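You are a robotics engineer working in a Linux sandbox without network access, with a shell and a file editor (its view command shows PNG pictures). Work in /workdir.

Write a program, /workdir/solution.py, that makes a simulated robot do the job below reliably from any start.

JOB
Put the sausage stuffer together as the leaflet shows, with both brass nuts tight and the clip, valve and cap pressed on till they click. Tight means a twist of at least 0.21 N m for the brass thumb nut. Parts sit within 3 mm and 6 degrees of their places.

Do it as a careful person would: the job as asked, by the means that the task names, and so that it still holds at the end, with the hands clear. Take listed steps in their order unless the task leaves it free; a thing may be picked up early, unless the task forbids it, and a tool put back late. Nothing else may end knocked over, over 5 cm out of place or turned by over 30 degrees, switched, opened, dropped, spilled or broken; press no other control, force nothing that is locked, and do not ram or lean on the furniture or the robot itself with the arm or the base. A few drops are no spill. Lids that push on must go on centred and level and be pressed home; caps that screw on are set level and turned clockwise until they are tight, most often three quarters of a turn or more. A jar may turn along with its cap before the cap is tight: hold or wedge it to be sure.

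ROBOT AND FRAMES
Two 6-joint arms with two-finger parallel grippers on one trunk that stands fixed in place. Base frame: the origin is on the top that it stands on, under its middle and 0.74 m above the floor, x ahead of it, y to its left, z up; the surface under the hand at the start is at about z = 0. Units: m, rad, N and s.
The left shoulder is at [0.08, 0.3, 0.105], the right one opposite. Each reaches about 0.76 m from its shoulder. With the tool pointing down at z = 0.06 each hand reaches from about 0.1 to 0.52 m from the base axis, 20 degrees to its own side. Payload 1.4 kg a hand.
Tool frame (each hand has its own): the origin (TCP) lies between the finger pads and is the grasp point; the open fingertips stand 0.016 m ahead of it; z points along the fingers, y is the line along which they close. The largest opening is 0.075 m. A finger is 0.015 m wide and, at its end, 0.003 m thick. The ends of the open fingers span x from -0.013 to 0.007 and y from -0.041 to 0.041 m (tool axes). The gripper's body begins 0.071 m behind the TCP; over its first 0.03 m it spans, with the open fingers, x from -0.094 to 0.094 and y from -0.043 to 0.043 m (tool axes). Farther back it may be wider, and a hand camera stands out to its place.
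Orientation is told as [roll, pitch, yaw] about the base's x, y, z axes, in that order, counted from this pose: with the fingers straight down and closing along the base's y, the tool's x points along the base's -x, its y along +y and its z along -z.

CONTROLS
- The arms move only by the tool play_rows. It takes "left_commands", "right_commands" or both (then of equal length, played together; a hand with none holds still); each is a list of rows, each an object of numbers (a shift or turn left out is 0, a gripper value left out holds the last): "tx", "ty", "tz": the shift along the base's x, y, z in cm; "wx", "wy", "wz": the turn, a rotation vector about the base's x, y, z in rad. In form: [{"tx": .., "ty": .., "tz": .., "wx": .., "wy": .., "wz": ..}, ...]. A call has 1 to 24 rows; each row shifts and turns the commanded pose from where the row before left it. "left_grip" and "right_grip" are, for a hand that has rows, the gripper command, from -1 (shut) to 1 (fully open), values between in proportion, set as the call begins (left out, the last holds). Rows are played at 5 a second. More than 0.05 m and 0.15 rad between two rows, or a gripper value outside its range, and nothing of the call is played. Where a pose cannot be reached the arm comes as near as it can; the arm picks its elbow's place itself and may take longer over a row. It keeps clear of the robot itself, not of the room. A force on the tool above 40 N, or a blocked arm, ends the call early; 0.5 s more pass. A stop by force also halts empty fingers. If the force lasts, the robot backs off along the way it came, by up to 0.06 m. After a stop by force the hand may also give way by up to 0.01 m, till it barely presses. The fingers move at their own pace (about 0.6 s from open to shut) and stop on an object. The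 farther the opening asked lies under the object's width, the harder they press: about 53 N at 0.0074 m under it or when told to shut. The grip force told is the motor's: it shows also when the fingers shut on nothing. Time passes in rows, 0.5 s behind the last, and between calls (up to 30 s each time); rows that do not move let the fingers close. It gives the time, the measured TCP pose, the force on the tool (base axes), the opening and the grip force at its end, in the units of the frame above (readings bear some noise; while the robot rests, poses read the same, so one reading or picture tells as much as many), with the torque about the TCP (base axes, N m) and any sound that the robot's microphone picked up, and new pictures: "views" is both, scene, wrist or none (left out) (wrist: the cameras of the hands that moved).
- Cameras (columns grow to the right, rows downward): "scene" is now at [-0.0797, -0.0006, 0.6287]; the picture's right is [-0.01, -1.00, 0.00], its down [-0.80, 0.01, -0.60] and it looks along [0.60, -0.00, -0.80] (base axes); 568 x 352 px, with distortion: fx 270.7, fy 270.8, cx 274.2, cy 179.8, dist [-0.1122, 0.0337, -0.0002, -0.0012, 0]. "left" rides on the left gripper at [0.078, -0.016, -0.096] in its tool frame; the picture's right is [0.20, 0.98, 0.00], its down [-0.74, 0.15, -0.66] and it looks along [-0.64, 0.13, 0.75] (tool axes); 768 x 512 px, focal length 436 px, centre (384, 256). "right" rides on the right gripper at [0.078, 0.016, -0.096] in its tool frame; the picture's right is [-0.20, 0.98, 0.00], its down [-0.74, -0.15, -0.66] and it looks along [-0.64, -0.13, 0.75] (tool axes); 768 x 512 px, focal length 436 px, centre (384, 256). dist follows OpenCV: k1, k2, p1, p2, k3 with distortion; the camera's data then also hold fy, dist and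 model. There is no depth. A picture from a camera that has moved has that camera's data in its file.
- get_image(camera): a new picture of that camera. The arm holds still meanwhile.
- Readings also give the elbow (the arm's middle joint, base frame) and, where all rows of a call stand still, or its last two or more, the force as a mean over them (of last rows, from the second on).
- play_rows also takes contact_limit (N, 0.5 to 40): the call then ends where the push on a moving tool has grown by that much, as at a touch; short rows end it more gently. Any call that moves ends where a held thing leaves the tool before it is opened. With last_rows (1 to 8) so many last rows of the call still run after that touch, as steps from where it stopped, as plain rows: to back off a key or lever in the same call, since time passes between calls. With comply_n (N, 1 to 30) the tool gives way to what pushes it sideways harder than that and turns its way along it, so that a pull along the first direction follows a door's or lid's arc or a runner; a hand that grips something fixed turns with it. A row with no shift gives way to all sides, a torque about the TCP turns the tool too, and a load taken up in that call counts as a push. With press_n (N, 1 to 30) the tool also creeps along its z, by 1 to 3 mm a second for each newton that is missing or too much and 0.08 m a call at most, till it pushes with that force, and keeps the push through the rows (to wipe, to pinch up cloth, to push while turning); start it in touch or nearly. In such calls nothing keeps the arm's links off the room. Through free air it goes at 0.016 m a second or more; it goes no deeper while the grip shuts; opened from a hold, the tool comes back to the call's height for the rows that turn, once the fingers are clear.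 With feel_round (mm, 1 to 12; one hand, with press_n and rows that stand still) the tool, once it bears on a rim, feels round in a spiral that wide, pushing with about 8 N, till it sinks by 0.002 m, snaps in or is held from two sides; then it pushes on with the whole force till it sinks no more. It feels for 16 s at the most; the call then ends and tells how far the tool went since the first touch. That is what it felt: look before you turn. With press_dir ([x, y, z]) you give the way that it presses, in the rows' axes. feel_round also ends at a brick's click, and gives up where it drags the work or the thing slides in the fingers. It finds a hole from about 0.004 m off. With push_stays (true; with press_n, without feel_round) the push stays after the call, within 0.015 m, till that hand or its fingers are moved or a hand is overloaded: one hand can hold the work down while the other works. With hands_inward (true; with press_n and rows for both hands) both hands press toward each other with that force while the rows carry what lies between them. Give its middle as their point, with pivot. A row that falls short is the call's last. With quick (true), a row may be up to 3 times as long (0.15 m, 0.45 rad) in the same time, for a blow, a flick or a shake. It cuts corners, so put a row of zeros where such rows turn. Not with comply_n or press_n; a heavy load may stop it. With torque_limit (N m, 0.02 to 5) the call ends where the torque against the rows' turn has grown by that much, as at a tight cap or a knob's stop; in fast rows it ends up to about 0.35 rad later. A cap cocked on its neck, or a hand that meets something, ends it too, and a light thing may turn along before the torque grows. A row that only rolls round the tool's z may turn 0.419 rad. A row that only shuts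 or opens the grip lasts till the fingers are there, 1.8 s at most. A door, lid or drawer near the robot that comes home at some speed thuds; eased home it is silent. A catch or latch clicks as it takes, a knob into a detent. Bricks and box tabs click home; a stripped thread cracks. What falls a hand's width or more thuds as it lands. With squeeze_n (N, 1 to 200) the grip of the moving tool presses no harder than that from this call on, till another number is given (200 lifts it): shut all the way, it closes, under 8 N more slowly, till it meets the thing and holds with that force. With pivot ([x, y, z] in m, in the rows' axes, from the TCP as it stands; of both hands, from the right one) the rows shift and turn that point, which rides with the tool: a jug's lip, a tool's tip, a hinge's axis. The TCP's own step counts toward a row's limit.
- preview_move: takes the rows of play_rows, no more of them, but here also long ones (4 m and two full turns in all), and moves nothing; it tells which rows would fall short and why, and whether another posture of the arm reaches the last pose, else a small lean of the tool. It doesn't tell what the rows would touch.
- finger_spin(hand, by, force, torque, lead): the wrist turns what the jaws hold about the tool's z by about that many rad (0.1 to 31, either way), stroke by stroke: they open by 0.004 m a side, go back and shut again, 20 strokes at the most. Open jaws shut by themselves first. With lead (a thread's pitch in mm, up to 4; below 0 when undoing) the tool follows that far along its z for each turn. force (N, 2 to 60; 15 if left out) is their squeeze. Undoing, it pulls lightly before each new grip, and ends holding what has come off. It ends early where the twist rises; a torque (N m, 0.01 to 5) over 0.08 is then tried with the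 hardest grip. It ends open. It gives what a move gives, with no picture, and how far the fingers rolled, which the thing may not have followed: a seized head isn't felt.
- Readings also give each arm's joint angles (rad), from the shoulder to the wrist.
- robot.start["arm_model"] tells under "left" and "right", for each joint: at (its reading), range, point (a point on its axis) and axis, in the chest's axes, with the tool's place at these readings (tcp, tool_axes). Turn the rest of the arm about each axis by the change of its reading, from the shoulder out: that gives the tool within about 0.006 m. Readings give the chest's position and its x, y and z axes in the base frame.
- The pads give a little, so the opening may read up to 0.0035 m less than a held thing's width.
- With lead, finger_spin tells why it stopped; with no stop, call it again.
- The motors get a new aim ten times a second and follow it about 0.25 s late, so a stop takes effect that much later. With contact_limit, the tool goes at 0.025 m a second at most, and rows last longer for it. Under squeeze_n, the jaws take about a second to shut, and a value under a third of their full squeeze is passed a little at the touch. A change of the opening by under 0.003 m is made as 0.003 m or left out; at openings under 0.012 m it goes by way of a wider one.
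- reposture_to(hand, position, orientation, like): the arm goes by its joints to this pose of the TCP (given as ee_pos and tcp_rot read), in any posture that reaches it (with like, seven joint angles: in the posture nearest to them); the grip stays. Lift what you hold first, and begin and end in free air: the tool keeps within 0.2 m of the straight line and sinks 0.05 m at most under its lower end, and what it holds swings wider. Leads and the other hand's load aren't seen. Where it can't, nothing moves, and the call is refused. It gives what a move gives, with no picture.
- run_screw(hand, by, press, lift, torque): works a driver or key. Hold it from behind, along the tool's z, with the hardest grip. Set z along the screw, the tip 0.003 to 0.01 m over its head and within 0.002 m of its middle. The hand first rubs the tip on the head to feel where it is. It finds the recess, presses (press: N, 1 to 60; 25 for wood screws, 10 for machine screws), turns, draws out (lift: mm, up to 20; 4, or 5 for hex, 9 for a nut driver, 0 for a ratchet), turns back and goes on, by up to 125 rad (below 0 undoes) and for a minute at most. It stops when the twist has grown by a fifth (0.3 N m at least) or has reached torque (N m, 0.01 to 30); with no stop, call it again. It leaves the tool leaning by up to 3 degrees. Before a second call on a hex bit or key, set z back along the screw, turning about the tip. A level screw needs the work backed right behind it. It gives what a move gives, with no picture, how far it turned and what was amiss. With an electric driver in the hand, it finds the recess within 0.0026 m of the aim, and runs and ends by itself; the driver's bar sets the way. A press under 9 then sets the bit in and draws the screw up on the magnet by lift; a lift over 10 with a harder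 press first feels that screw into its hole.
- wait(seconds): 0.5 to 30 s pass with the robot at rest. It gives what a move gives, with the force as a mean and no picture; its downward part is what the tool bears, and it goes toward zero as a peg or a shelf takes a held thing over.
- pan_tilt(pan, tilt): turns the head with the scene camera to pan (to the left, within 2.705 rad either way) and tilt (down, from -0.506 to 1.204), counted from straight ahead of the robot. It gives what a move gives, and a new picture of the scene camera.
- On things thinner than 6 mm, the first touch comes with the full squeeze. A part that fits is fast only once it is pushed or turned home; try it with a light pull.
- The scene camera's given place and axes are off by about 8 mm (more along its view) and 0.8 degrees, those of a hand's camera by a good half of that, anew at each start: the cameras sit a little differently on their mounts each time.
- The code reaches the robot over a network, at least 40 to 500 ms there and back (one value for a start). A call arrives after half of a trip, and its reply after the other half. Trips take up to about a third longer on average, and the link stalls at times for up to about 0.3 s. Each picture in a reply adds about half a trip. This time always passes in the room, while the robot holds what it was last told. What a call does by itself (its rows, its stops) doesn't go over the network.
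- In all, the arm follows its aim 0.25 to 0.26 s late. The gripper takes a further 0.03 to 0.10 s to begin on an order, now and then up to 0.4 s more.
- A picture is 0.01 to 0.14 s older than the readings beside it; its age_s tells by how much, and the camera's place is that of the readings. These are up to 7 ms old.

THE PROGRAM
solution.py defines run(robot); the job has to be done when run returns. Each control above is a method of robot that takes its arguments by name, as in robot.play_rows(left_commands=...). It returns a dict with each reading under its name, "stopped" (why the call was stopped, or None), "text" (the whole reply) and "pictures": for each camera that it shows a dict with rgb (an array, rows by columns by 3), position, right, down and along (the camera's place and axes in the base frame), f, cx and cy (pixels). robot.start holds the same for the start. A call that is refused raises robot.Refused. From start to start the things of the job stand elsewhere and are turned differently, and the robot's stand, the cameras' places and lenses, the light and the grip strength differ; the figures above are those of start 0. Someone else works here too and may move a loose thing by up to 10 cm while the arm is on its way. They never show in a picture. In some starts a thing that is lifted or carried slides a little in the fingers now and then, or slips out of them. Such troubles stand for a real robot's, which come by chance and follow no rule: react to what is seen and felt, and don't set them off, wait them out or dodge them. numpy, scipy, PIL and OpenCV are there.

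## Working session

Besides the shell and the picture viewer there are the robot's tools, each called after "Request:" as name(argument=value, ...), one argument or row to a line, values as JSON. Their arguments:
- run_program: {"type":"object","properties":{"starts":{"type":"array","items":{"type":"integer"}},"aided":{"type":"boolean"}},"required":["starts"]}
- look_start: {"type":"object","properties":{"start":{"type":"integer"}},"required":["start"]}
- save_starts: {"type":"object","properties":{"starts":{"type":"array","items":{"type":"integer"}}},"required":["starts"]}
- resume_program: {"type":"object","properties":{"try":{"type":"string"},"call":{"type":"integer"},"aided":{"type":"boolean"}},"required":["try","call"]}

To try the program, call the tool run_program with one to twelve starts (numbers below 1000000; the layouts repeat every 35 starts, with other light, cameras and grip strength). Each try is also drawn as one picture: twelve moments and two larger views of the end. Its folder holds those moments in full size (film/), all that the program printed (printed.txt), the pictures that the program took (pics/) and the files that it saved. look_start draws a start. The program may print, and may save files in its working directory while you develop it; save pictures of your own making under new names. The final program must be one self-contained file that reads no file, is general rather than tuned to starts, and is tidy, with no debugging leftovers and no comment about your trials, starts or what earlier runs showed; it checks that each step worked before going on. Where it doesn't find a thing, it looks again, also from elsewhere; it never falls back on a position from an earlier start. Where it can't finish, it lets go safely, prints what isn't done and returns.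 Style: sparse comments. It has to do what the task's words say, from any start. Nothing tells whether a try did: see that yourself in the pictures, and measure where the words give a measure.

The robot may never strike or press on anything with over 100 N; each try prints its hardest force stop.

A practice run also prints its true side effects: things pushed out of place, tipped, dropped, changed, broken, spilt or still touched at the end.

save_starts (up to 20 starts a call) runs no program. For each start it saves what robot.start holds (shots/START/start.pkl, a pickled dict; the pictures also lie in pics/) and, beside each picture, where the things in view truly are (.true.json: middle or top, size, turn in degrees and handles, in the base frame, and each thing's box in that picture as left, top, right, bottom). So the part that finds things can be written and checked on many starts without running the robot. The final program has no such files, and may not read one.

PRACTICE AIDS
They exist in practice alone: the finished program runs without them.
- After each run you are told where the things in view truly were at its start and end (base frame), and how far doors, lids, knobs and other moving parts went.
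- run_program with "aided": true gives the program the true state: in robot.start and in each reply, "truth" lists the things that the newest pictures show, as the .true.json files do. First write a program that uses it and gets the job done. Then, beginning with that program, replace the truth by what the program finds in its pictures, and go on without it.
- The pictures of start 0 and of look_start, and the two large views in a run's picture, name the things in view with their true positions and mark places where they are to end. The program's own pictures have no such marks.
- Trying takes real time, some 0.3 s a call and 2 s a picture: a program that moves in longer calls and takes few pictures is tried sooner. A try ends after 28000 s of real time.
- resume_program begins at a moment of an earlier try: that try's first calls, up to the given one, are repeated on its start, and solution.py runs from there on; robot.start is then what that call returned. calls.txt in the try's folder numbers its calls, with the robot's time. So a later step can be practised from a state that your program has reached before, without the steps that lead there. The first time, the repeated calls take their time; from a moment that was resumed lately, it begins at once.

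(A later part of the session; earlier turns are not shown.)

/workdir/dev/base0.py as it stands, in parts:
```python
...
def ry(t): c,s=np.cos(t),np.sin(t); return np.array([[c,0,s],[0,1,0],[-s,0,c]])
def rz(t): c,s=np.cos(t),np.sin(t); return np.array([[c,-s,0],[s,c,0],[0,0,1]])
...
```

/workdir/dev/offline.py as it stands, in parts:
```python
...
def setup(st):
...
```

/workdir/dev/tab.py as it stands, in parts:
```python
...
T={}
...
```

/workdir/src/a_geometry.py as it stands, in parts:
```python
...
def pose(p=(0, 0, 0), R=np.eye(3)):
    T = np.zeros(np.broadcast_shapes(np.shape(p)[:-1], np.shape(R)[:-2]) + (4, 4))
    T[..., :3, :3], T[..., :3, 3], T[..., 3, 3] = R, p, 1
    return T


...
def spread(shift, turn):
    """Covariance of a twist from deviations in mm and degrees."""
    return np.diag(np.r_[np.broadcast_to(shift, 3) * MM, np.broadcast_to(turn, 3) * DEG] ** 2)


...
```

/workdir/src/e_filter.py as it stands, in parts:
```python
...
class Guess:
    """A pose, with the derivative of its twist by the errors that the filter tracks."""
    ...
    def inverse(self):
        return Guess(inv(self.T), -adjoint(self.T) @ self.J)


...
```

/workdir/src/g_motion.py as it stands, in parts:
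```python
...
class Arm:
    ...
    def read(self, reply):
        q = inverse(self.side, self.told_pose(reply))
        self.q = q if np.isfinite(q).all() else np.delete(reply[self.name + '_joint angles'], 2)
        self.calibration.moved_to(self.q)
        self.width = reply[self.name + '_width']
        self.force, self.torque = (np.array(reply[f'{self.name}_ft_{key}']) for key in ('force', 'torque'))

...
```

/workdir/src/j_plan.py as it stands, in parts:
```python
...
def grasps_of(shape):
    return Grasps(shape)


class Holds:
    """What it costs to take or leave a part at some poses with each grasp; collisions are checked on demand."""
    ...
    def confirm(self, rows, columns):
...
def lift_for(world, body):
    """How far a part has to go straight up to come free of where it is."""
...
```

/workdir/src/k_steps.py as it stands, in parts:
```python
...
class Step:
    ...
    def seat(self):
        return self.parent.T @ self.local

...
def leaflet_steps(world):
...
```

```bash
cd /workdir; cat src/f_vision.py src/k_steps.py; cat dev/lib.py dev/truth.py dev/offline.py dev/feas.py dev/tab.py dev/mont.py
```

```text
# ---------------------------------------------------------------- pictures

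# Each material's mean and deviation in (red - green, green - blue, brightness), as logarithms relative to the table
PALETTE = {RED: ((0.7, -0.11, -0.15), (0.12, 0.05, 0.3)), STEEL: ((-0.14, -0.14, 0.2), (0.05, 0.05, 0.4)),
           MEAT: ((0.24, -0.12, 0), (0.11, 0.04, 0.33)), WHITE: ((-0.18, -0.165, 0.58), (0.035, 0.04, 0.3)),
           BLUE: ((-0.42, -0.55, -0.12), (0.18, 0.15, 0.3)), BRASS: ((0.11, 0.75, -0.3), (0.09, 0.22, 0.42)),
           BLACK: ((-0.11, -0.13, -0.75), (0.07, 0.08, 0.28)), WOOD: ((0.02, 0.13, 0.38), (0.04, 0.06, 0.22)),
           PAPER: ((-0.17, -0.15, 0.4), (0.04, 0.045, 0.3)), TABLE: ((0.01, 0.01, -0.1), (0.04, 0.045, 0.27))}
TABLE_TONE = np.log([113, 87, 64])
BINS, PAD = 8, 70


def tint(tones):
    red, green, blue = np.moveaxis(tones, -1, 0)
    return np.stack([red - green, green - blue, (red + green + blue) / 3], -1)


class Picture:
    def __init__(self, data, table_tone=None):
        self.rgb = np.ascontiguousarray(data['rgb'], np.uint8)
        u, _, vt = np.linalg.svd(np.array([data['right'], data['down'], data['along']]).T)
        self.told = pose(data['position'], u @ vt)
        self.size = np.array(self.rgb.shape[1::-1])
        self.f, self.c = data['f'], np.array([data['cx'], data['cy']]) - 0.5
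        self.valid = np.ones(self.rgb.shape[:2], np.uint8)
        if data.get('dist') is not None:
            K = np.array([[self.f, 0, self.c[0]], [0, data.get('fy', self.f), self.c[1]], [0, 0, 1]])
            self.f, self.size = self.f * 2, np.array([1300, 800])
            self.c = (self.size - 1) / 2
            ideal = np.array([[self.f, 0, self.c[0]], [0, self.f, self.c[1]], [0, 0, 1]])
            maps = cv2.initUndistortRectifyMap(K, np.asarray(data['dist'], float), None, ideal,
                                               tuple(self.size), cv2.CV_32FC1)
            self.rgb = cv2.remap(self.rgb, *maps, cv2.INTER_CUBIC, borderMode=cv2.BORDER_REPLICATE)
            self.valid = cv2.remap(self.valid, *maps, cv2.INTER_NEAREST)
        self.valid[:4] = self.valid[-4:] = self.valid[:, :4] = self.valid[:, -4:] = 0
        self.smooth = cv2.GaussianBlur(self.rgb.astype(np.float32), (0, 0), 0.7)
        self.tones = np.log(self.smooth + 10)
        self.table_tone = self.find_table_tone() if table_tone is None else table_tone

    def find_table_tone(self):
        ground = np.stack(np.meshgrid(np.linspace(0.05, 0.58, 120), np.linspace(-0.45, 0.45, 200), 0), -1)
        pixels = self.project(apply(inv(self.told), ground.reshape(-1, 3)))
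        tones, tone = self.at(self.tones, pixels[self.contains(pixels)]), TABLE_TONE
        for width in (0.15, 0.1, 0.07, 0.05, 0.05, 0.05):
            weight = np.exp(-((tint(tones - tone) / (width, width, 6 * width)) ** 2).sum(1) / 2) + 1e-9
            tone = weight @ tones / weight.sum() if len(tones) else tone
        return tone

    def project(self, points):
        return points[..., :2] / np.maximum(points[..., 2:], 1e-3) * self.f + self.c

    def rays(self, pixels):
        pixels = np.asarray(pixels, float)
        return np.concatenate([(pixels - self.c) / self.f, np.ones_like(pixels[..., :1])], -1)

    def at(self, image, pixels):
        index = np.clip(np.round(pixels), 0, self.size - 1).astype(int)
        return image[index[..., 1], index[..., 0]]

    def contains(self, pixels):
        return self.at(self.valid, pixels) > 0

    def pixel_motion(self, T, points):
        """Pixels that points of a body move by, for each component of the body's twist."""
        p = apply(T, points)
        z = np.maximum(p[:, 2], 0.02)[:, None, None]
        g = self.f / z * (T[:2, :3] - p[:, :2, None] / z * T[2, :3])
        return np.concatenate([g, np.cross(points[:, None], g)], -1)

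    def silhouette(self, mesh, T):
        mask = np.zeros(self.size[::-1] // 2, np.uint8)
        corners = apply(T, mesh.quads)
        corners = corners[(corners[..., 2] > 0.01).all(1)]
        for quad in np.round(self.project(corners) / 2 - 0.25).astype(np.int32):
            cv2.fillConvexPoly(mask, quad, 1)
        return cv2.dilate(mask, np.ones((3, 3))) > 0

    def blank(self, mask):
        """Stops the colours under a half-size mask from speaking for anything."""
        self.cues[BINS:, PAD:-PAD, PAD:-PAD][:, mask] = 0.1

    def materials(self):
        """For each material, how well each pixel's colour speaks for it; at half size."""
        colour = tint(cv2.resize(self.tones, tuple(self.size // 2), interpolation=cv2.INTER_AREA) - self.table_tone)
        odds = np.array([(1 + (((colour - mean) / width) ** 2).sum(-1) / 6) ** -4.5 / np.prod(width)
                         for mean, width in (PALETTE[k] for k in range(HOLE))], np.float32)
        odds[TABLE] *= 4
        pale = odds[[STEEL, WHITE, PAPER]].max(0)
        rivals = odds.sum(0) - odds[[STEEL, WHITE, PAPER]].sum(0) + pale + 1
        odds[STEEL] = pale
        odds[[WHITE, PAPER]] *= 2
        return np.minimum(odds / rivals, 1)

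    def cues(self):
        """Half-size, padded maps of steps in tone by their direction, then those of the materials."""
        gx, gy = (cv2.Sobel(self.tones, -1, *order) / 8 for order in ((1, 0), (0, 1)))
        xx, xy, yy = ((a * b).sum(2) for a, b in ((gx, gx), (gx, gy), (gy, gy)))
        maps = []
        for angle in np.arange(BINS) * 2 * np.pi / BINS:
            g = np.maximum(1.5 * ((xx - yy) * np.float32(np.cos(angle)) + 2 * xy * np.float32(np.sin(angle)))
                           - 0.5 * (xx + yy), 0)
            g = cv2.dilate(g / (g + 0.002), np.ones((3, 3)))
            maps.append(cv2.GaussianBlur(cv2.resize(g, tuple(self.size // 2), interpolation=cv2.INTER_AREA), (0, 0), 0.8))
        return np.pad(np.r_[maps, self.materials], ((0, 0), (PAD, PAD), (PAD, PAD)), constant_values=0.3)


def hidden(points, blockers, slack=1.5 * MM):
    """Which points in a camera's frame lie behind one of the (mesh, pose) blockers."""
    behind = np.zeros(len(points), bool)
    for mesh, T in blockers:
        behind |= mesh.first_hit(T, points / points[:, 2:]) < points[:, 2] - slack
    return behind


class Edges:
    """Sample points on the lines that one body shows in a picture."""

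    def __init__(self, picture, mesh, T, blockers):
        spacing = np.clip(picture.f * mesh.radius / max(norm(apply(T, mesh.centre)), 0.05) / 20, 2, 7)
        index = mesh.outline(inv(T)[:3, 3])
        ends = apply(T, mesh.ends[index])
        length = np.minimum(norm(np.diff(picture.project(ends), axis=1)[:, 0]), 1200)
        count = np.where((ends[..., 2] > 0.02).all(1), np.maximum(np.round(length / spacing), 1), 0).astype(int)
        k = np.repeat(np.arange(len(index)), count)
        t = (np.arange(len(k)) - np.repeat(np.cumsum(count) - count, count) + 0.5) / count[k]
        p = ends[k, 0] + (ends[k, 1] - ends[k, 0]) * t[:, None]
        keep = picture.contains(picture.project(p))
        k, p = k[keep], p[keep]
        normal = unit(np.cross(ends[k, 0], ends[k, 1])[:, :2])
        aside = np.c_[normal, np.zeros(len(p))] * p[:, 2:] / picture.f
        behind_itself = hidden(np.r_[p + 0.4 * aside, p - 0.4 * aside], [(mesh, T)]).reshape(2, -1).all(0)
        keep = ~behind_itself & ~hidden(np.r_[p + 2.5 * aside, p - 2.5 * aside], blockers).reshape(2, -1).any(0)
        self.points, self.normal, self.pixels = apply(inv(T), p[keep]), normal[keep], picture.project(p[keep])
        self.length = (length[k] / count[k])[keep]
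        self.index = index[k[keep]]

    def search(self, picture, reach):
        """Finds the strongest steps in tone along each sample's normal."""
        along = self.normal[:, ::-1] * [1, -1]
        s = np.arange(-reach - 1.5, reach + 1.6, 0.5)
        across = self.pixels[:, None] + s[:, None] * self.normal[:, None]
        tones = sum(cv2.remap(picture.smooth, (across + o * along[:, None]).astype(np.float32), None, cv2.INTER_LINEAR,
                              borderMode=cv2.BORDER_REPLICATE) for o in (-1.5, 0, 1.5)) / 3
        slope = tones[:, 2:] - tones[:, :-2]
        grey = slope.mean(2, keepdims=True)
        g = np.sqrt(grey[..., 0] ** 2 + 2.0 * ((slope - grey) ** 2).sum(2))
        left, mid, right = g[:, :-2], g[:, 1:-1], g[:, 2:]
        peak = np.where((mid > left) & (mid >= right), mid, 0) / (tones[:, 2:-2].mean(2) + 25)
        best = np.argsort(-peak, 1)[:, :4]
        left, mid, right, self.strength = (np.take_along_axis(v, best, 1) for v in (left, mid, right, peak))
        offset = s[2:-2][best] + 0.25 * (left - right) / np.minimum(left - 2 * mid + right, -1e-9) * (self.strength > 0)
        self.found = offset + (self.pixels * self.normal).sum(1)[:, None]

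    def residuals(self, picture, T, scale):
        """Distance of each sample to its likeliest step, and how far to trust it."""
        r = self.found - (picture.project(apply(T, self.points)) * self.normal).sum(1)[:, None]
        trust = self.strength ** 2 / (self.strength ** 2 + 0.03 ** 2) / (1 + (r / scale) ** 2) ** 2
        best = np.argmax(trust * np.sqrt(self.strength), 1)[:, None]
        return np.take_along_axis(r, best, 1)[:, 0], np.take_along_axis(trust, best, 1)[:, 0]


def showing_patches(picture, shape, T, blockers):
    """Surface points in view, with their material and the pixels that each covers."""
    points, normals, colours = shape.patches
    p = apply(T, points)
    facing = -(normals @ T[:3, :3].T * unit(p)).sum(1)
    k = np.flatnonzero((facing > 0.15) & (colours != HOLE) & (p[:, 2] > 0.02) & picture.contains(picture.project(p)))
    k = k[~hidden(p[k], [(shape.mesh, T), *blockers])]
    return points[k], colours[k], facing[k] * (picture.f * shape.mesh.radius / 12 / p[k, 2]) ** 2


def even_draw(weights, count):
    return np.searchsorted(np.cumsum(weights), (np.arange(count) + 0.5) / count * weights.sum())


class Template:
    """A body's edges and colours as a list of lookups in a picture's cue maps."""

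    def __init__(self, picture, shape, T, blockers, count=120):
        edges = Edges(picture, shape.mesh, T, blockers)
        patches, colours, areas = showing_patches(picture, shape, T, blockers)
        self.usable = edges.length.sum() > 25 and len(patches) > 3
        if self.usable:
            e, c = even_draw(edges.length, count), even_draw(areas * np.where(colours == STEEL, 0.3, 1), count // 2)
            bins = np.round(np.arctan2(edges.normal[e, 1], edges.normal[e, 0]) / np.pi * BINS).astype(int) % BINS
            self.points, self.maps = np.r_[edges.points[e], patches[c]], np.r_[bins, BINS + colours[c]]

    def scores(self, picture, T, reach):
        """The match at each shift by two pixels, up to reach such steps either way."""
        spots = np.round(picture.project(apply(T, self.points)) / 2 - 0.25).astype(int) + PAD - reach
        spots = np.clip(spots, 0, picture.size // 2 + 2 * PAD - 2 * reach - 1)
        return sum(picture.cues[m, y:y + 2 * reach + 1, x:x + 2 * reach + 1]
                   for m, (x, y) in zip(self.maps, spots)) / len(spots)


class Sighting:
    """A body's pose in a camera's frame, fitted to its edges from a first guess and under a prior."""

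    def __init__(self, picture, shape, prior, covariance, blockers, start, reach):
        self.T, self.support, self.colour, self.length, self.merit = start, 0.0, 0.0, 0.0, -1.0
        firmness = inv(covariance + spread(0.02, 0.02))
        for reach in [r for r in (10, 6) if r <= reach] + [3.5, 2.5]:
            edges = Edges(picture, shape.mesh, self.T, blockers)
            if edges.length.sum() < 25:
                return
            edges.search(picture, reach)
            for _ in range(4):
                r, trust = edges.residuals(picture, self.T, 0.4 * reach)
                J = np.einsum('ni,nij->nj', edges.normal, picture.pixel_motion(self.T, edges.points))
                J[:, 5] *= not shape.round
                weighted = J.T * trust * edges.length / 4
                information, pull = weighted @ J, weighted @ r
                error = twist_between(prior, self.T)
                self.T = self.T @ nudge(np.linalg.solve(information + firmness, pull - firmness @ error))
        self.edges, self.length = edges, edges.length.sum()
        self.support = trust @ edges.length / self.length
        self.surprise = error @ firmness @ error
        damping = inv(np.eye(6) + information @ self.model_error(picture, shape, edges))
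        self.information, self.pull = damping @ information, damping @ (pull + information @ error)
        patches, colours, areas = showing_patches(picture, shape, self.T, blockers)
        if len(patches):
            x, y = np.clip(picture.project(apply(self.T, patches)) // 2, 0, picture.size // 2 - 1).astype(int).T
            areas = areas * np.where(colours == STEEL, 0.3, 1)
            self.colour = picture.materials[colours, y, x] @ areas / areas.sum()
        self.merit = self.support + 0.3 * self.colour - 0.004 * self.surprise

    def model_error(self, picture, shape, edges):
        """What no number of edge samples averages out; blur mostly falsifies the distance."""
        middle = edges.points.mean(0)
        sight = middle - inv(self.T)[:3, 3]
        pixel, size = norm(sight) / picture.f, max(norm(edges.points - middle).mean(), 3 * MM)
        error = np.diag(np.r_[[0.08 * MM + 0.2 * pixel] * 3, [(0.08 * MM + 0.2 * pixel) / size] * 3] ** 2)
        error[:3, :3] += np.outer(sight, sight) * ((0.05 * MM + 0.2 * pixel) / size) ** 2
        lever = adjoint(pose(middle))
        return lever @ error @ lever.T


def sight(picture, shape, prior, covariance, blockers):
    """Searches a picture for a body within the uncertainty of its pose; None if it is out of view."""
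    template = Template(picture, shape, prior, blockers)
    if not template.usable:
        return None
    motion = picture.pixel_motion(prior, template.points)
    if shape.round:
        motion[..., 5] = 0

    def blur(C):
        return np.sqrt(np.einsum('nij,jk,nik->n', motion, C, motion).mean())

    starts = [prior]
    if blur(covariance) > 2.5:
        shift = motion.mean(0)
        shift_covariance = shift @ covariance @ shift.T + np.eye(2)
        gain = covariance @ shift.T @ inv(shift_covariance)
        rest = covariance - gain @ shift @ covariance
        reach = int(min(1.7 * np.sqrt(np.linalg.eigvalsh(shift_covariance)[1]) + 2, PAD - 5))
        shifts = 2.0 * np.stack(np.meshgrid(*[np.arange(-reach, reach + 1)] * 2), -1)
        penalty = 0.004 * np.einsum('yxi,ij,yxj->yx', shifts, inv(shift_covariance), shifts)
        draws = np.random.default_rng(0).multivariate_normal(np.zeros(6), rest, int(min(2 * blur(rest) ** 2, 60)),
                                                             check_valid='ignore')
        found = []
        for draw in [np.zeros(6), *draws]:
            draw[5] *= not shape.round
            scores = template.scores(picture, prior @ nudge(draw), reach) - penalty
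            found.append((scores.max(), draw + gain @ shifts.reshape(-1, 2)[scores.argmax()]))
        found.sort(key=lambda item: -item[0])
        starts = [prior @ nudge(twist) for _, twist in found[:3]]
    reach = 10 if blur(covariance) > 12 else 6 if blur(covariance) > 1.2 else 0
    return max((Sighting(picture, shape, prior, covariance, blockers, start, reach) for start in starts),
               key=lambda s: s.merit)


# ---------------------------------------------------------------- the leaflet

class Step:
    """A part's seat on its parent, how far out of it the two first meet (mm) and the push that sends it home (N)."""

    def __init__(self, name, body, parent, seat, entry, push, way_out=EZ, clicks=False):
        self.name, self.body, self.parent, self.push, self.clicks = name, body, parent, push, clicks
        self.local, self.entry, self.way_out = pose(np.multiply(seat, MM)), entry * MM, way_out

    @property
    def seat(self):
        return self.parent.T @ self.local

    @property
    def out(self):
        return self.parent.T[:3, :3] @ self.way_out

    @property
    def rise(self):
        return self.out * (self.entry + 0.012)

    @property
    def height(self):
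        return (self.body.T - self.seat)[:3, 3] @ self.out

    def error(self):
        """How far the part is from its seat, as a twist in the seat's axes."""
        twists = [twist_between(self.seat, self.body.T @ turn) for turn in self.body.shape.alike]
        twist = min(twists, key=lambda t: norm(t[3:]))
        twist[5] *= not self.body.shape.round
        return twist


def leaflet_steps(world):
    frame, barrel, piston, yoke, rod = (world[kind] for kind in ('frame', 'barrel', 'piston', 'yoke', 'rod'))
    nuts = [body for body in world.bodies if body.kind == 'nut']
    return [Step('drip pan', world['pan'], frame, (0, -115, 14), 3.2, 5),
            Step('barrel', barrel, frame, (0, 0, 14), 12, 8),
            Step('horn', world['horn'], barrel, (0, -46, 20.5), 35.4, 5),
            Step('clip', world['clip'], barrel, (0, -48, 30.1), 8.9, 28, clicks=True),
            Step('piston', piston, barrel, (0, 0, 71), 24, 15),
            Step('valve', world['valve'], piston, VENT, 4.8, 28, clicks=True),
            Step('yoke', yoke, frame, (0, 0, 143.8), 27.2, 8),
            Step('first nut', nuts[0], frame, (-70, 0, 153.6), 17.7, 5),
            Step('second nut', nuts[1], frame, (70, 0, 153.6), 17.7, 5),
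            Step('rod', rod, yoke, (0, 0, -41), 86, 8),
            Step('cap', world['cap'], rod, (0, 0, 116), 13, 28, clicks=True),
            Step('crank', world['crank'], yoke, (16, -45, 28.2), 23, 8, way_out=-EY)]
import sys,os,pickle,json,glob,time
os.environ.setdefault('OMP_NUM_THREADS','1'); os.environ.setdefault('OPENBLAS_NUM_THREADS','1')
for f in sorted(glob.glob('/workdir/src/*.py')): exec(compile(open(f).read(),f,'exec'))
sys.path.insert(0,'/workdir/dev')
from mont import *
np.set_printoptions(linewidth=200,suppress=True,precision=2)
exec(open('/workdir/dev/truth.py').read())
TN={'stuffer frame':'frame','parts board':'board','filled barrel':'barrel','drip pan':'pan','stuffing horn':'horn','horn clip':'clip','piston':'piston','air valve':'valve','gear yoke':'yoke','crank':'crank','rod cap':'cap','brass thumb nut':'nut','toothed rod':'rod','leaflet':'leaflet'}
def truth_poses(t):
    n=TN[t['name']]; s=shapes()[n]; tilt=t.get('tilt',0); R=rz(t['yaw']*DEG)
    if n=='horn': Rs=[R@rx(7.2*DEG)]
    elif n=='leaflet': return n,[pose(np.array(t['centre'])*[1,1,0],R)@pose((0,-.0965,0))]
    elif tilt>150: Rs=[R@UPSIDE_DOWN]
    elif tilt>60: Rs=[R@rz(a)@ON_SIDE for a in np.arange(12)*np.pi/6]
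    else: Rs=[R]
    return n,[pose(t['centre'],R)@pose(-s.mesh.centre) for R in Rs]
def show(pic,items,size=(400,300),gain=1.3,rot180=True,blockers=(),box=None):
    px=np.concatenate([Edges(pic,m,T,[b for b in list(items)+list(blockers) if b[0] is not m]).pixels for m,T in items]+[np.zeros((0,2))])
    if box is None and not len(px): box=(0,0,*pic.size)
    lo,hi=(px.min(0)-15,px.max(0)+15) if box is None else (np.array(box[:2]),np.array(box[2:]))
    c=(lo+hi)/2; w,h=size; s=min(w/(hi-lo)[0],h/(hi-lo)[1],5)
    im=crop(pic.rgb,c,w,h,s,rot=False,gain=gain).copy()
    for u in (px-c)*s+[w/2,h/2]: cv2.circle(im,tuple((u*16).astype(int)),12,(0,255,0),-1,cv2.LINE_AA,4)
    return im[::-1,::-1] if rot180 else im
exec(open('/workdir/dev/lib.py').read())
import tab
class Fake:
    class Refused(Exception): pass
    def __init__(s,st): s.start=pickle.load(open(f'/workdir/shots/{st}/start.pkl','rb'))
ALL=json.load(open('/workdir/dev/layouts.json')) if os.path.exists('/workdir/dev/layouts.json') else {}
def setup(st):
    w=World(Fake(st)); things=ALL.get(str(st)) or tab.T[st]
    for t in things:
        if t['name'] not in TN: continue
        n,Ws=truth_poses(t); b=[b for b in w.bodies if b.kind==n and not b.known]
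        if b: b[0].set_down(Ws[st%len(Ws)],1,1)
    if not w['leaflet'].known: w['leaflet'].set_down(pose((.56,w['frame'].T[1,3],0),rz(-np.pi/2)),1,1)
    for a in w.arms: a.calibration.moved_to(np.array([-.5,-.35,1.2,1.2,1.57,0])); a.q=a.calibration.q
    return w
exec(open('/workdir/dev/offline.py').read())
for st in map(int,sys.argv[1:]):
    if st==28: continue
    w=setup(st); out=[]; t0=time.time()
    for s in leaflet_steps(w):
        b=s.body; txt=s.name.split()[-1][:4]
        if not b.known: txt+='?'
        else:
          for hop in range(3):
            hold,stop=plan_transfer(w,b,s.seat,s.rise)
            if hold is None: txt+=':FAIL'; break
            txt+=':'+hold.arm.name[0].upper()+'%d'%(np.degrees(np.arccos(-hold.tool[2,2]))+.5)
            if stop is None: break
            b.set_down(stop,1,1); txt+='>'
        out.append(txt); b.put(Guess(s.seat),spread(1,1),s.parent); b.known=True
    print(st,' '.join(out),'%.0fs'%(time.time()-t0),flush=True)
import json,glob,os,collections
T={}
for i in range(35):
    if not os.path.exists(f'shots/{i}'): continue
    d={}
    for f in glob.glob(f'shots/{i}/pics/*.true.json'):
        for t in json.load(open(f))['things']:
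            d[(t['name'],tuple(t['centre']))]=t
    T[i]=list(d.values())
names=['stuffer frame','parts board','filled barrel','drip pan','stuffing horn','horn clip','piston','air valve','gear yoke','crank','rod cap','brass thumb nut']
if __name__=='__main__':
  for n in names:
    print(n, set(tuple(t['size']) for i in T for t in T[i] if t['name']==n))
    print('  '+' | '.join(f"{i}:{int(t['centre'][0]*1000)},{int(t['centre'][1]*1000)},{int(t['centre'][2]*1000)},{int(t['yaw'])}"+(f",t{t['tilt']}" if t['tilt'] else '') for i in T for t in T[i] if t['name']==n))
  print(collections.Counter(t['name'] for i in T for t in T[i]))
import cv2,numpy as np
def mont(ims,cols,path='/tmp/m.png',labels=None):
    h=max(i.shape[0] for i in ims); w=max(i.shape[1] for i in ims); rows=-(-len(ims)//cols)
    M=np.zeros((rows*h,cols*w,3),np.uint8)
    for k,i in enumerate(ims):
        i=np.ascontiguousarray(i).copy()
        if labels: cv2.putText(i,str(labels[k]),(3,14),0,.45,(255,255,0),1,cv2.LINE_AA)
        M[k//cols*h:k//cols*h+i.shape[0],k%cols*w:k%cols*w+i.shape[1]]=i
    cv2.imwrite(path,M[...,::-1])
def crop(im,c,w,h,s,rot=True,gain=1):
    M=np.array([[1/s,0,c[0]-w/2/s],[0,1/s,c[1]-h/2/s]])
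    o=cv2.warpAffine(im,M,(w,h),flags=cv2.INTER_CUBIC|cv2.WARP_INVERSE_MAP)
    if gain!=1: o=(255*(o/255.)**(1/gain)).astype(np.uint8)
    return o[::-1,::-1] if rot else o
```

```bash
cd /workdir; cat src/j_plan.py
```

```text
# ---------------------------------------------------------------- planning paths, views and grasps

JOINT_WEIGHT = np.array([1.0, 1.0, 0.8, 0.5, 0.45, 0.3])
CRUISING_GAP, CRUISING_FLOOR, LEAST_GAP = 0.014, 0.035, 0.0016
APPROACH, NEAR = 0.075, 0.028
STOPOVER = 2.5

Hold = collections.namedtuple('Hold', 'arm tool width')


def backed(T, distance):
    return T @ pose(-distance * EZ)


def plan_path(world, arm, goal):
    """Tool poses along straight joint moves that keep clear of everything; a lazy roadmap finds the corners."""
    load = apply(arm.held.local, arm.held.shape.cloud) if arm.held else None
    ends = np.array([arm.angles, inverse(arm.side, goal)])
    if not np.isfinite(ends).all():
        raise Trouble('a pose is out of reach')

    def gaps(tools):
        gap = world.clearance(arm, tools, arm.width, load, floor=CRUISING_FLOOR)
        if arm.held and arm.held.kind == 'barrel':
            gap[(tools @ arm.held.local)[:, 2, 2] < np.cos(28 * DEG)] = -1
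        return gap

    def between(a, b, step):
        return forward(arm.side, np.linspace(a, b, int(abs((b - a) * JOINT_WEIGHT).max() / step) + 2)[1:])

    def free(tools):
        leeway = end_gaps - 1.5 * MM + 0.2 * norm(tools[:, None, :3, 3] - end_poses[:, :3, 3])
        return gaps(tools) >= np.minimum(leeway.min(1), CRUISING_GAP)

    end_poses = forward(arm.side, ends)
    end_gaps, nodes, rng = gaps(end_poses), ends, np.random.default_rng(0)
    checked = {}
    for count in (0, 40, 120, 240):
        share = np.clip(rng.uniform(-0.4, 1.4, (count, 1)), 0, 1)
        extra = ends[0] + share * (ends[1] - ends[0]) + rng.uniform(0, 1, (count, 1)) * (
            rng.normal(0, 0.2, (count, 6)) / JOINT_WEIGHT ** 0.6 + (0, -0.3, -0.15, 0, 0, 0))
        extra = extra[arm.calibration.room(extra) > 0.04]
        nodes = np.r_[nodes, extra[free(forward(arm.side, extra))]] if len(extra) else nodes
        lengths = norm((nodes[:, None] - nodes) * JOINT_WEIGHT) + 0.05
        for (i, j), passable in checked.items():
            lengths[i, j] = lengths[j, i] = lengths[i, j] * passable
        for _ in range(60):
            before = csgraph.dijkstra(lengths, indices=1, return_predecessors=True)[1]
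            route = [0]
            while before[route[-1]] >= 0:
                route.append(before[route[-1]])
            if len(route) == 1:
                break
            for i, j in zip(route, route[1:]):
                if (i, j) not in checked:
                    checked[i, j] = free(between(nodes[i], nodes[j], 0.02)).all()
                if not checked[i, j]:
                    lengths[i, j] = lengths[j, i] = 0
                    break
            else:
                legs = [between(nodes[i], nodes[j], 0.035 if arm.held else 0.05) for i, j in zip(route, route[1:])]
                return [T for leg in legs for T in (*leg, leg[-1])][:-1]
    raise Trouble('there is no free path')


def reach_cost(arm, tools):
    """A cost for being near a joint's limit at any of the poses along the last but two axis."""
    room = arm.calibration.room(inverse(arm.side, tools)).min(-1)
    return np.where(room > 0.045, np.maximum(1 - room / 0.25, 0) ** 2 * 2.5, np.inf)


def gap_cost(gap):
    return np.where(gap > LEAST_GAP, np.maximum(1 - gap / (7 * MM), 0) ** 2 * 2.5, np.inf)


def plan_view(world, arm, marks, distance, unlike=(), subject=None):
    """A tool pose whose camera shows the marks, from a direction unlike the given ones."""
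    middle = marks.mean(0)
    heading = np.arctan2(*(middle - shoulder(arm.side))[1::-1])
    grid = np.array(list(itertools.product(
        np.arange(-100, 101, 25), np.arange(-20, 81, 16), (-35, 0, 35), (-0.35, 0, 0.35), (1, 1.3))))
    R = rz(heading) @ rx(grid[:, 2] * DEG) @ ry(-grid[:, 1] * DEG) @ rz(grid[:, 0] * DEG) @ TOOL_DOWN
    rays = unit(np.c_[grid[:, 3], np.full(len(grid), -0.27), np.ones(len(grid))]) @ arm.camera.local[:3, :3].T
    sights = np.einsum('nij,nj->ni', R, rays)
    tools = pose(middle - sights * distance * grid[:, 4:] - R @ arm.camera.local[:3, 3], R)
    cost = reach_cost(arm, tools[:, None]) + 0.3 * norm((inverse(arm.side, tools) - arm.angles) * JOINT_WEIGHT)
    cost += 1.5 * (grid[:, 4] - 1) + abs(grid[:, 3]) + 2 * (sights[:, 2] + 0.72) ** 2
    for direction in unlike:
        cost += 2.5 * (sights @ unit(direction)) ** 2
    order = np.argsort(cost)[:np.isfinite(cost).sum()]
    best, best_cost = None, np.inf
    for batch in np.split(order, range(60, len(order), 60)):
        if not len(batch) or cost[batch[0]] > best_cost:
            break
        for k in batch[world.clearance(arm, tools[batch], arm.width, floor=CRUISING_FLOOR) > 0.018]:
            if cost[k] < best_cost:
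                camera = tools[k] @ arm.camera.local
                blockers = world.blockers(camera, subject)
                blockers[world.arms.index(arm)] = hand_mesh(arm.gap_mm), inv(arm.camera.local)
                p = apply(inv(camera), marks)
                lost = hidden(p, blockers, 4 * MM) | (abs(p[:, :2]) > p[:, 2:] * (0.82, 0.54)).any(1)
                if lost.mean() < 0.8 and cost[k] + 5 * lost.mean() < best_cost:
                    best, best_cost = tools[k], cost[k] + 5 * lost.mean()
    return best


class Grasps:
    """All the tool poses, in a part's frame, that pinch it at one of its sites."""

    def __init__(self, shape):
        poses, details = [], []
        leans = np.arange(-170, 181, 10)
        for (centre, axis, width, cost), flip, lean, depth in itertools.product(
                shape.sites, (1, -1), leans[abs(leans) <= shape.lean], (9, 5, 0)):
            y = flip * np.asarray(axis)
            z = rot(y * lean * DEG) @ -EZ
            x = np.cross(y, z)
            poses.append(pose((np.asarray(centre) - depth * z + 2 * x) * MM, np.c_[x, y, z]))
            details.append((width * MM, cost + (lean / 50) ** 2 + (depth / 9) ** 2 * 0.6))
        poses, details = np.array(poses), np.array(details)
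        keep = np.ones(len(poses), bool)
        for width in set(details[:, 0]):
            k = np.flatnonzero(details[:, 0] == width)
            for distance in (0, 0.012, 0.03):
                balls = placed_balls(backed(poses[k], distance), hand_balls(round(self.opening(width) / MM)))
                keep[k] &= (shape.distance(balls[..., :3]) - balls[..., 3]).min(1) > 2.2 * MM
        self.poses, self.widths, self.costs = poses[keep], *details[keep].T

    @staticmethod
    def opening(width):
        return min(width + 0.014, FULL_OPENING)


@functools.lru_cache()
def grasps_of(shape):
    return Grasps(shape)


class Holds:
    """What it costs to take or leave a part at some poses with each grasp; collisions are checked on demand."""

    def __init__(self, world, arm, body, parts, rise, picking, holds=None, widths=None):
        grasps = grasps_of(body.shape)
        self.world, self.arm, self.body, self.parts, self.rise, self.picking = world, arm, body, parts, rise, picking
        self.holds, self.widths = (grasps.poses, grasps.widths) if holds is None else (holds, widths)
        self.backs = (0.012, 0.035, APPROACH) if picking else (0.012, 0.04)
        down = -np.einsum('pi,hi->ph', parts[:, 2, :3], self.holds[:, :3, 2])
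        self.cost, self.checked = np.full(down.shape, np.inf), np.zeros(down.shape, bool)
        rows, columns = np.nonzero(down > 0.15)
        tools = parts[rows] @ self.holds[columns]
        stations = np.stack([tools, shifted(tools, rise), backed(tools, self.backs[-1])], 1)
        self.cost[rows, columns] = reach_cost(arm, stations) + 0.5 * (1 - down[rows, columns])

    def confirm(self, rows, columns):
        fresh = ~self.checked[rows, columns]
        for width in set(self.widths[columns[fresh]]):
            k = fresh & (self.widths[columns] == width)
            tools = self.parts[rows[k]] @ self.holds[columns[k]]
            opening = Grasps.opening(width) if self.picking else width + 0.006
            stations = [(backed(tools, d), opening) for d in (0, *self.backs)]
            stations += [(shifted(tools, t * self.rise), width) for t in (0.5, 1)]
            gap = np.full(len(tools), FAR)
            for poses, jaws in stations:
                left = gap > LEAST_GAP
                if left.any():
                    gap[left] = np.minimum(gap[left], self.world.clearance(self.arm, poses[left], jaws,
                                                                           ignore=(self.body,)))
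            self.cost[rows[k], columns[k]] += gap_cost(gap)
        self.checked[rows, columns] = True


def cheapest(base, *ends):
    """The grasp that costs least at all ends together: its cost, its index and the pose to use at each end."""
    while True:
        total = base + sum(end.cost.min(0) for end in ends)
        order = np.argsort(total)[:min(24, np.isfinite(total).sum())]
        if not len(order):
            return np.inf, None, None
        rows = [end.cost[:, order].argmin(0) for end in ends]
        if all(end.checked[r[0], order[0]] for end, r in zip(ends, rows)):
            return total[order[0]], order[0], [r[0] for r in rows]
        for end, r in zip(ends, rows):
            end.confirm(r, order)


def free_spots(world, body):
    """Places on the table, within easy reach, that leave room round a part."""
    spots = np.array(list(itertools.product(np.arange(0.14, 0.47, 0.02), np.arange(-0.38, 0.39, 0.02), [0.01])))
    room = np.min([norm(spots[:, :2] - shoulder(side)[:2]) - 0.11 for side in (1, -1)], 0)
    for other in world.bodies:
        if other.known and other is not body:
            room = np.minimum(room, cKDTree(apply(other.T, other.shape.cloud)[:, :2]).query(spots[:, :2])[0])
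    spare, chosen = room - body.shape.mesh.radius, []
    for k in np.argsort(0.1 * abs(spots[:, 0] - 0.3) - np.minimum(spare, 0.05)):
        if spare[k] > 0.018 and all(norm(spots[k] - c) > 0.075 for c in chosen):
            chosen.append(spots[k])
    return np.array(chosen[:12]).reshape(-1, 3) * (1, 1, 0)


def resting_poses(shape, spots, rests):
    poses = []
    for rest in rests:
        centred = shifted(rest, apply(rest, shape.mesh.centre) * (-1, -1, 0))
        turns = ALL_ROUND[:1] if shape.round and abs(rest[2, 2]) > 0.9 else ALL_ROUND[::2]
        poses += [pose(spot, R) @ centred for spot in spots for R in turns]
    return np.array(poses).reshape(-1, 4, 4)


def plan_transfer(world, body, seat, rise):
    """An arm and a hold that bring a part to its seat; else to a stopover on the table, which is given too."""
    shape, grasps = body.shape, grasps_of(body.shape)
    lift = lift_for(world, body)
    picks = [Holds(world, arm, body, body.T @ shape.alike, lift, True) for arm in world.arms]
    seats = [Holds(world, arm, body, seat @ shape.alike, rise, False) for arm in world.arms]

    def best_leg(starts, ends):
        legs = [(*cheapest(grasps.costs, start, end), start) for start, end in zip(starts, ends)]
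        cost, grasp, rows, start = min(legs, key=lambda leg: leg[0])
        if grasp is None:
            return np.inf, None
        return cost, Hold(start.arm, shape.alike[rows[0]] @ grasps.poses[grasp], grasps.widths[grasp])

    best_cost, hold = best_leg(picks, seats)
    plan = hold, None
    if best_cost < STOPOVER + 2:
        return plan
    rests = [T for T in shape.rests if shape.round or T is shape.rests[0]]
    stops = resting_poses(shape, free_spots(world, body), rests)
    first, second = np.full((2, len(stops)), np.inf)
    for pick, end in zip(picks, seats):
        for k, T in enumerate(stops):
            there = Holds(world, pick.arm, body, T @ shape.alike, 0.03 * EZ, True)
            there.cost[abs(there.parts[:, 2, :3] @ grasps.poses[:, :3, 1].T) > 0.3] = np.inf
            middle = there.cost.min(0) + grasps.costs
            first[k] = min(first[k], (middle + pick.cost.min(0)).min())
            second[k] = min(second[k], (middle + end.cost.min(0)).min())
    hope = first + np.minimum(second, 2 * STOPOVER + 10) + STOPOVER
    for k in np.argsort(hope)[:12]:
        if hope[k] < best_cost:
            there = [Holds(world, arm, body, stops[k] @ shape.alike, 0.03 * EZ, True) for arm in world.arms]
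            cost, hold = best_leg(picks, there)
            cost += min(best_leg(there, seats)[0], 2 * STOPOVER + 10) + STOPOVER
            if cost < best_cost:
                best_cost, plan = cost, (hold, stops[k])
    return plan


def lift_for(world, body):
    """How far a part has to go straight up to come free of where it is."""
    heights = np.arange(0.02, 0.11, 0.005)
    gaps = np.full(len(heights), FAR)
    cloud = apply(body.T, body.shape.cloud) + heights[:, None, None] * EZ
    for other in world.bodies:
        if other.known and other is not body and other.kind != 'leaflet':
            gaps = np.minimum(gaps, other.shape.distance(apply(inv(other.T), cloud)).min(1))
    return (heights[np.argmax(gaps > 6 * MM)] + 0.008) * EZ
```

```bash
cd /workdir; cat > /tmp/d1.py <<'E'
exec(open('/workdir/dev/offline.py').read())
w=setup(1)
for s in leaflet_steps(w):
    b=s.body; t0=time.time(); g=grasps_of(b.shape); t1=time.time()
    txt=f'{s.name} grasps {len(g.poses)} ({t1-t0:.1f}s) lift {lift_for(w,b)[2]:.3f}'
    for arm in w.arms:
        for nm,parts,rise,pk in (('pick',b.T@b.shape.alike,lift_for(w,b),True),('seat',s.seat@b.shape.alike,s.rise,False)):
            H=Holds(w,arm,b,parts,rise,pk); r,c=np.nonzero(np.isfinite(H.cost)); n=len(r)
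            k=np.random.default_rng(0).permutation(n)[:300]; H.confirm(r[k],c[k])
            txt+=f' | {arm.name[0]} {nm} reach {n} free {np.isfinite(H.cost[r[k],c[k]]).sum()}/{len(k)}'
    print(txt,'%.1fs'%(time.time()-t1))
    b.put(Guess(s.seat),spread(1,1),s.parent); b.known=True
E
python3 /tmp/d1.py
```

```text
drip pan grasps 66 (0.0s) lift 0.028 | l pick reach 24 free 0/24 | l seat reach 42 free 0/42 | r pick reach 0 free 0/0 | r seat reach 30 free 0/30 0.1s
barrel grasps 196 (0.6s) lift 0.028 | l pick reach 39 free 27/39 | l seat reach 33 free 14/33 | r pick reach 0 free 0/0 | r seat reach 10 free 4/10 0.2s
horn grasps 344 (0.2s) lift 0.028 | l pick reach 104 free 18/104 | l seat reach 134 free 32/134 | r pick reach 0 free 0/0 | r seat reach 114 free 32/114 0.6s
clip grasps 216 (0.0s) lift 0.028 | l pick reach 90 free 12/90 | l seat reach 48 free 20/48 | r pick reach 6 free 0/6 | r seat reach 42 free 20/42 0.3s
piston grasps 48 (0.2s) lift 0.028 | l pick reach 34 free 34/34 | l seat reach 0 free 0/0 | r pick reach 8 free 8/8 | r seat reach 0 free 0/0 0.2s
valve grasps 216 (0.0s) lift 0.028 | l pick reach 592 free 0/300 | l seat reach 452 free 0/300 | r pick reach 394 free 0/300 | r seat reach 330 free 0/300 0.9s
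yoke grasps 102 (0.1s) lift 0.028 | l pick reach 25 free 25/25 | l seat reach 11 free 11/11 | r pick reach 58 free 50/58 | r seat reach 3 free 3/3 0.4s
first nut grasps 216 (0.0s) lift 0.028 | l pick reach 44 free 0/44 | l seat reach 402 free 11/300 | r pick reach 574 free 24/300 | r seat reach 162 free 0/162 0.6s
second nut grasps 216 (0.0s) lift 0.028 | l pick reach 162 free 0/162 | l seat reach 286 free 4/286 | r pick reach 898 free 12/300 | r seat reach 314 free 4/300 0.8s
rod grasps 156 (0.0s) lift 0.038 | l pick reach 210 free 126/210 | l seat reach 160 free 158/160 | r pick reach 388 free 300/300 | r seat reach 108 free 108/108 2.2s
cap grasps 216 (0.0s) lift 0.028 | l pick reach 96 free 0/96 | l seat reach 230 free 230/230 | r pick reach 942 free 39/300 | r seat reach 156 free 156/156 1.4s
crank grasps 266 (0.2s) lift 0.028 | l pick reach 3 free 0/3 | l seat reach 27 free 15/27 | r pick reach 72 free 14/72 | r seat reach 25 free 25/25 0.2s
```

```bash
cd /workdir; cat > /tmp/d2.py <<'E'
exec(open('/workdir/dev/lib.py').read())
for yaw in (0,90,180):
  print('tool yaw',yaw,' rows: outward pitch; cols r; z range (mm) with room>0.045')
  rs=np.arange(.15,.61,.05); print('     ',' '.join('%9d'%(r*1000) for r in rs))
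  for p in (-40,-30,-20,-10,0,10,20,30,40,50,60,70,80,90):
    row=[]
    for r in rs:
        z=np.arange(0,.45,.005); R=ry(-p*DEG)@rz(yaw*DEG)@TOOL_DOWN
        T=pose(np.c_[np.full(len(z),.06+r),np.full(len(z),.3),z],R); q=inverse(1,T)
        room=np.nan_to_num(np.minimum(q-LOW,HIGH-q).min(-1),nan=-1); ok=z[room>.045]
        row.append('%4d-%-4d'%(ok.min()*1000,ok.max()*1000) if len(ok) else '    -    ')
    print('%5d'%p,' '.join(row))
E
python3 /tmp/d2.py | head -33
```

```text
tool yaw 0  rows: outward pitch; cols r; z range (mm) with room>0.045
            150       200       250       300       350       400       450       500       550       600
  -40    0-60      0-35       -         -         -         -         -         -         -         -    
  -30    0-85      0-70      0-40       -         -         -         -         -         -         -    
  -20    0-110     0-100     0-85      0-60      0-10       -         -         -         -         -    
  -10    0-130     0-135     0-125     0-110     0-80      0-25       -         -         -         -    
    0    0-155     0-165     0-165     0-155     0-135     0-100     0-40       -         -         -    
   10    0-185     0-200     0-205     0-200     0-190     0-165     0-120     0-40       -         -    
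   20    0-215     0-235     0-245     0-250     0-240     0-220     0-190     0-130     0-20       -    
   30    0-250     0-275     0-290     0-295     0-290     0-275     0-245     0-200     0-125     0-0   
   40    0-295     0-325     0-340     0-345     0-340     0-330     0-300     0-260     0-200     0-120 
   50   25-345    15-375     0-390     0-395     0-390     0-375     0-350     0-315     0-265     0-205 
   60  115-400    45-425    35-440     0-445     0-440     0-420     0-395     0-365     0-325     0-275 
   70  180-445   105-445    80-445    50-445     0-445     0-445     0-445     0-415     0-380     0-335 
   80     -      175-445   120-445   105-445    30-445    10-445     0-445     0-445     0-435     0-395 
   90     -      235-445   160-445   150-445   100-445    80-445    65-445    35-445     0-445     0-445 
tool yaw 90  rows: outward pitch; cols r; z range (mm) with room>0.045
            150       200       250       300       350       400       450       500       550       600
  -40    0-45      0-25       -         -         -         -         -         -         -         -    
  -30    0-70      0-60      0-40      0-10       -         -         -         -         -         -    
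  -20    0-95      0-95      0-85      0-65      0-35       -         -         -         -         -    
  -10    0-115     0-125     0-125     0-115     0-95      0-65      0-5        -         -         -    
    0    0-140     0-160     0-165     0-165     0-155     0-130     0-95      0-25       -         -    
   10    0-170     0-195     0-210     0-210     0-205     0-190     0-165     0-120     0-20       -    
   20    0-200     0-235     0-255     0-260     0-260     0-250     0-230     0-195     0-125     0-0   
   30    0-230     0-275     0-300     0-315     0-315     0-310     0-290     0-260     0-200     0-120 
   40   15-255    10-325     0-355     0-370     0-370     0-365     0-345     0-315     0-265     0-205 
   50   30-250    45-375    30-410     0-425     0-425     0-420     0-400     0-365     0-325     0-275 
   60   50-180    75-435    75-445    40-445     0-445     0-445     0-445     0-415     0-380     0-335 
   70   65-100   115-445   120-445   100-445    10-445     0-445     0-445     0-445     0-435     0-390 
   80    0-95    185-445   160-445   145-445    70-445    55-445    25-445     0-445     0-445     0-440 
   90    0-110   245-445   205-445   190-445   130-445   125-445   105-445    75-445    25-445     0-445 
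tool yaw 180  rows: outward pitch; cols r; z range (mm) with room>0.045
```

```bash
cd /workdir; python3 - <<'E'
import re
p='src/j_plan.py'; s=open(p).read()
s=s.replace("""shape.sites, (1, -1), leans[abs(leans) <= shape.lean], (9, 5, 0)):""","""shape.sites, (1, -1), leans[abs(leans) <= shape.lean], (13.5, 12, 10, 7, 3)):""")
s=s.replace("cost + (lean / 50) ** 2 + (depth / 9) ** 2 * 0.6))","cost + (lean / 50) ** 2 + (depth / 12) ** 4))")
s=s.replace(".min(1) > 2.2 * MM\n        self.poses",".min(1) > 2 * MM\n        self.poses")
open(p,'w').write(s)
E
python3 /tmp/d1.py
```

```text
drip pan grasps 110 (0.0s) lift 0.028 | l pick reach 40 free 0/40 | l seat reach 70 free 12/70 | r pick reach 0 free 0/0 | r seat reach 50 free 4/50 0.2s
barrel grasps 820 (0.7s) lift 0.028 | l pick reach 148 free 106/148 | l seat reach 134 free 63/134 | r pick reach 0 free 0/0 | r seat reach 40 free 17/40 0.6s
horn grasps 628 (0.2s) lift 0.028 | l pick reach 193 free 72/193 | l seat reach 245 free 70/245 | r pick reach 0 free 0/0 | r seat reach 196 free 70/196 1.0s
clip grasps 360 (0.1s) lift 0.028 | l pick reach 150 free 52/150 | l seat reach 80 free 38/80 | r pick reach 16 free 0/16 | r seat reach 70 free 38/70 0.5s
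piston grasps 600 (0.4s) lift 0.028 | l pick reach 321 free 247/300 | l seat reach 70 free 29/70 | r pick reach 161 free 127/161 | r seat reach 14 free 5/14 1.3s
valve grasps 360 (0.0s) lift 0.028 | l pick reach 982 free 0/300 | l seat reach 730 free 0/300 | r pick reach 650 free 1/300 | r seat reach 540 free 0/300 0.8s
yoke grasps 187 (0.1s) lift 0.028 | l pick reach 45 free 45/45 | l seat reach 24 free 24/24 | r pick reach 102 free 85/102 | r seat reach 5 free 5/5 0.5s
first nut grasps 360 (0.1s) lift 0.028 | l pick reach 84 free 0/84 | l seat reach 652 free 112/300 | r pick reach 926 free 63/300 | r seat reach 270 free 26/270 1.0s
second nut grasps 360 (0.0s) lift 0.028 | l pick reach 270 free 6/270 | l seat reach 470 free 28/300 | r pick reach 1472 free 44/300 | r seat reach 510 free 65/300 1.1s
rod grasps 265 (0.1s) lift 0.038 | l pick reach 354 free 176/300 | l seat reach 260 free 260/260 | r pick reach 610 free 300/300 | r seat reach 180 free 180/180 2.7s
cap grasps 360 (0.0s) lift 0.028 | l pick reach 160 free 0/160 | l seat reach 376 free 300/300 | r pick reach 1546 free 122/300 | r seat reach 260 free 260/260 2.1s
crank grasps 481 (0.3s) lift 0.028 | l pick reach 5 free 1/5 | l seat reach 47 free 25/47 | r pick reach 140 free 73/140 | r seat reach 43 free 43/43 0.5s
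```

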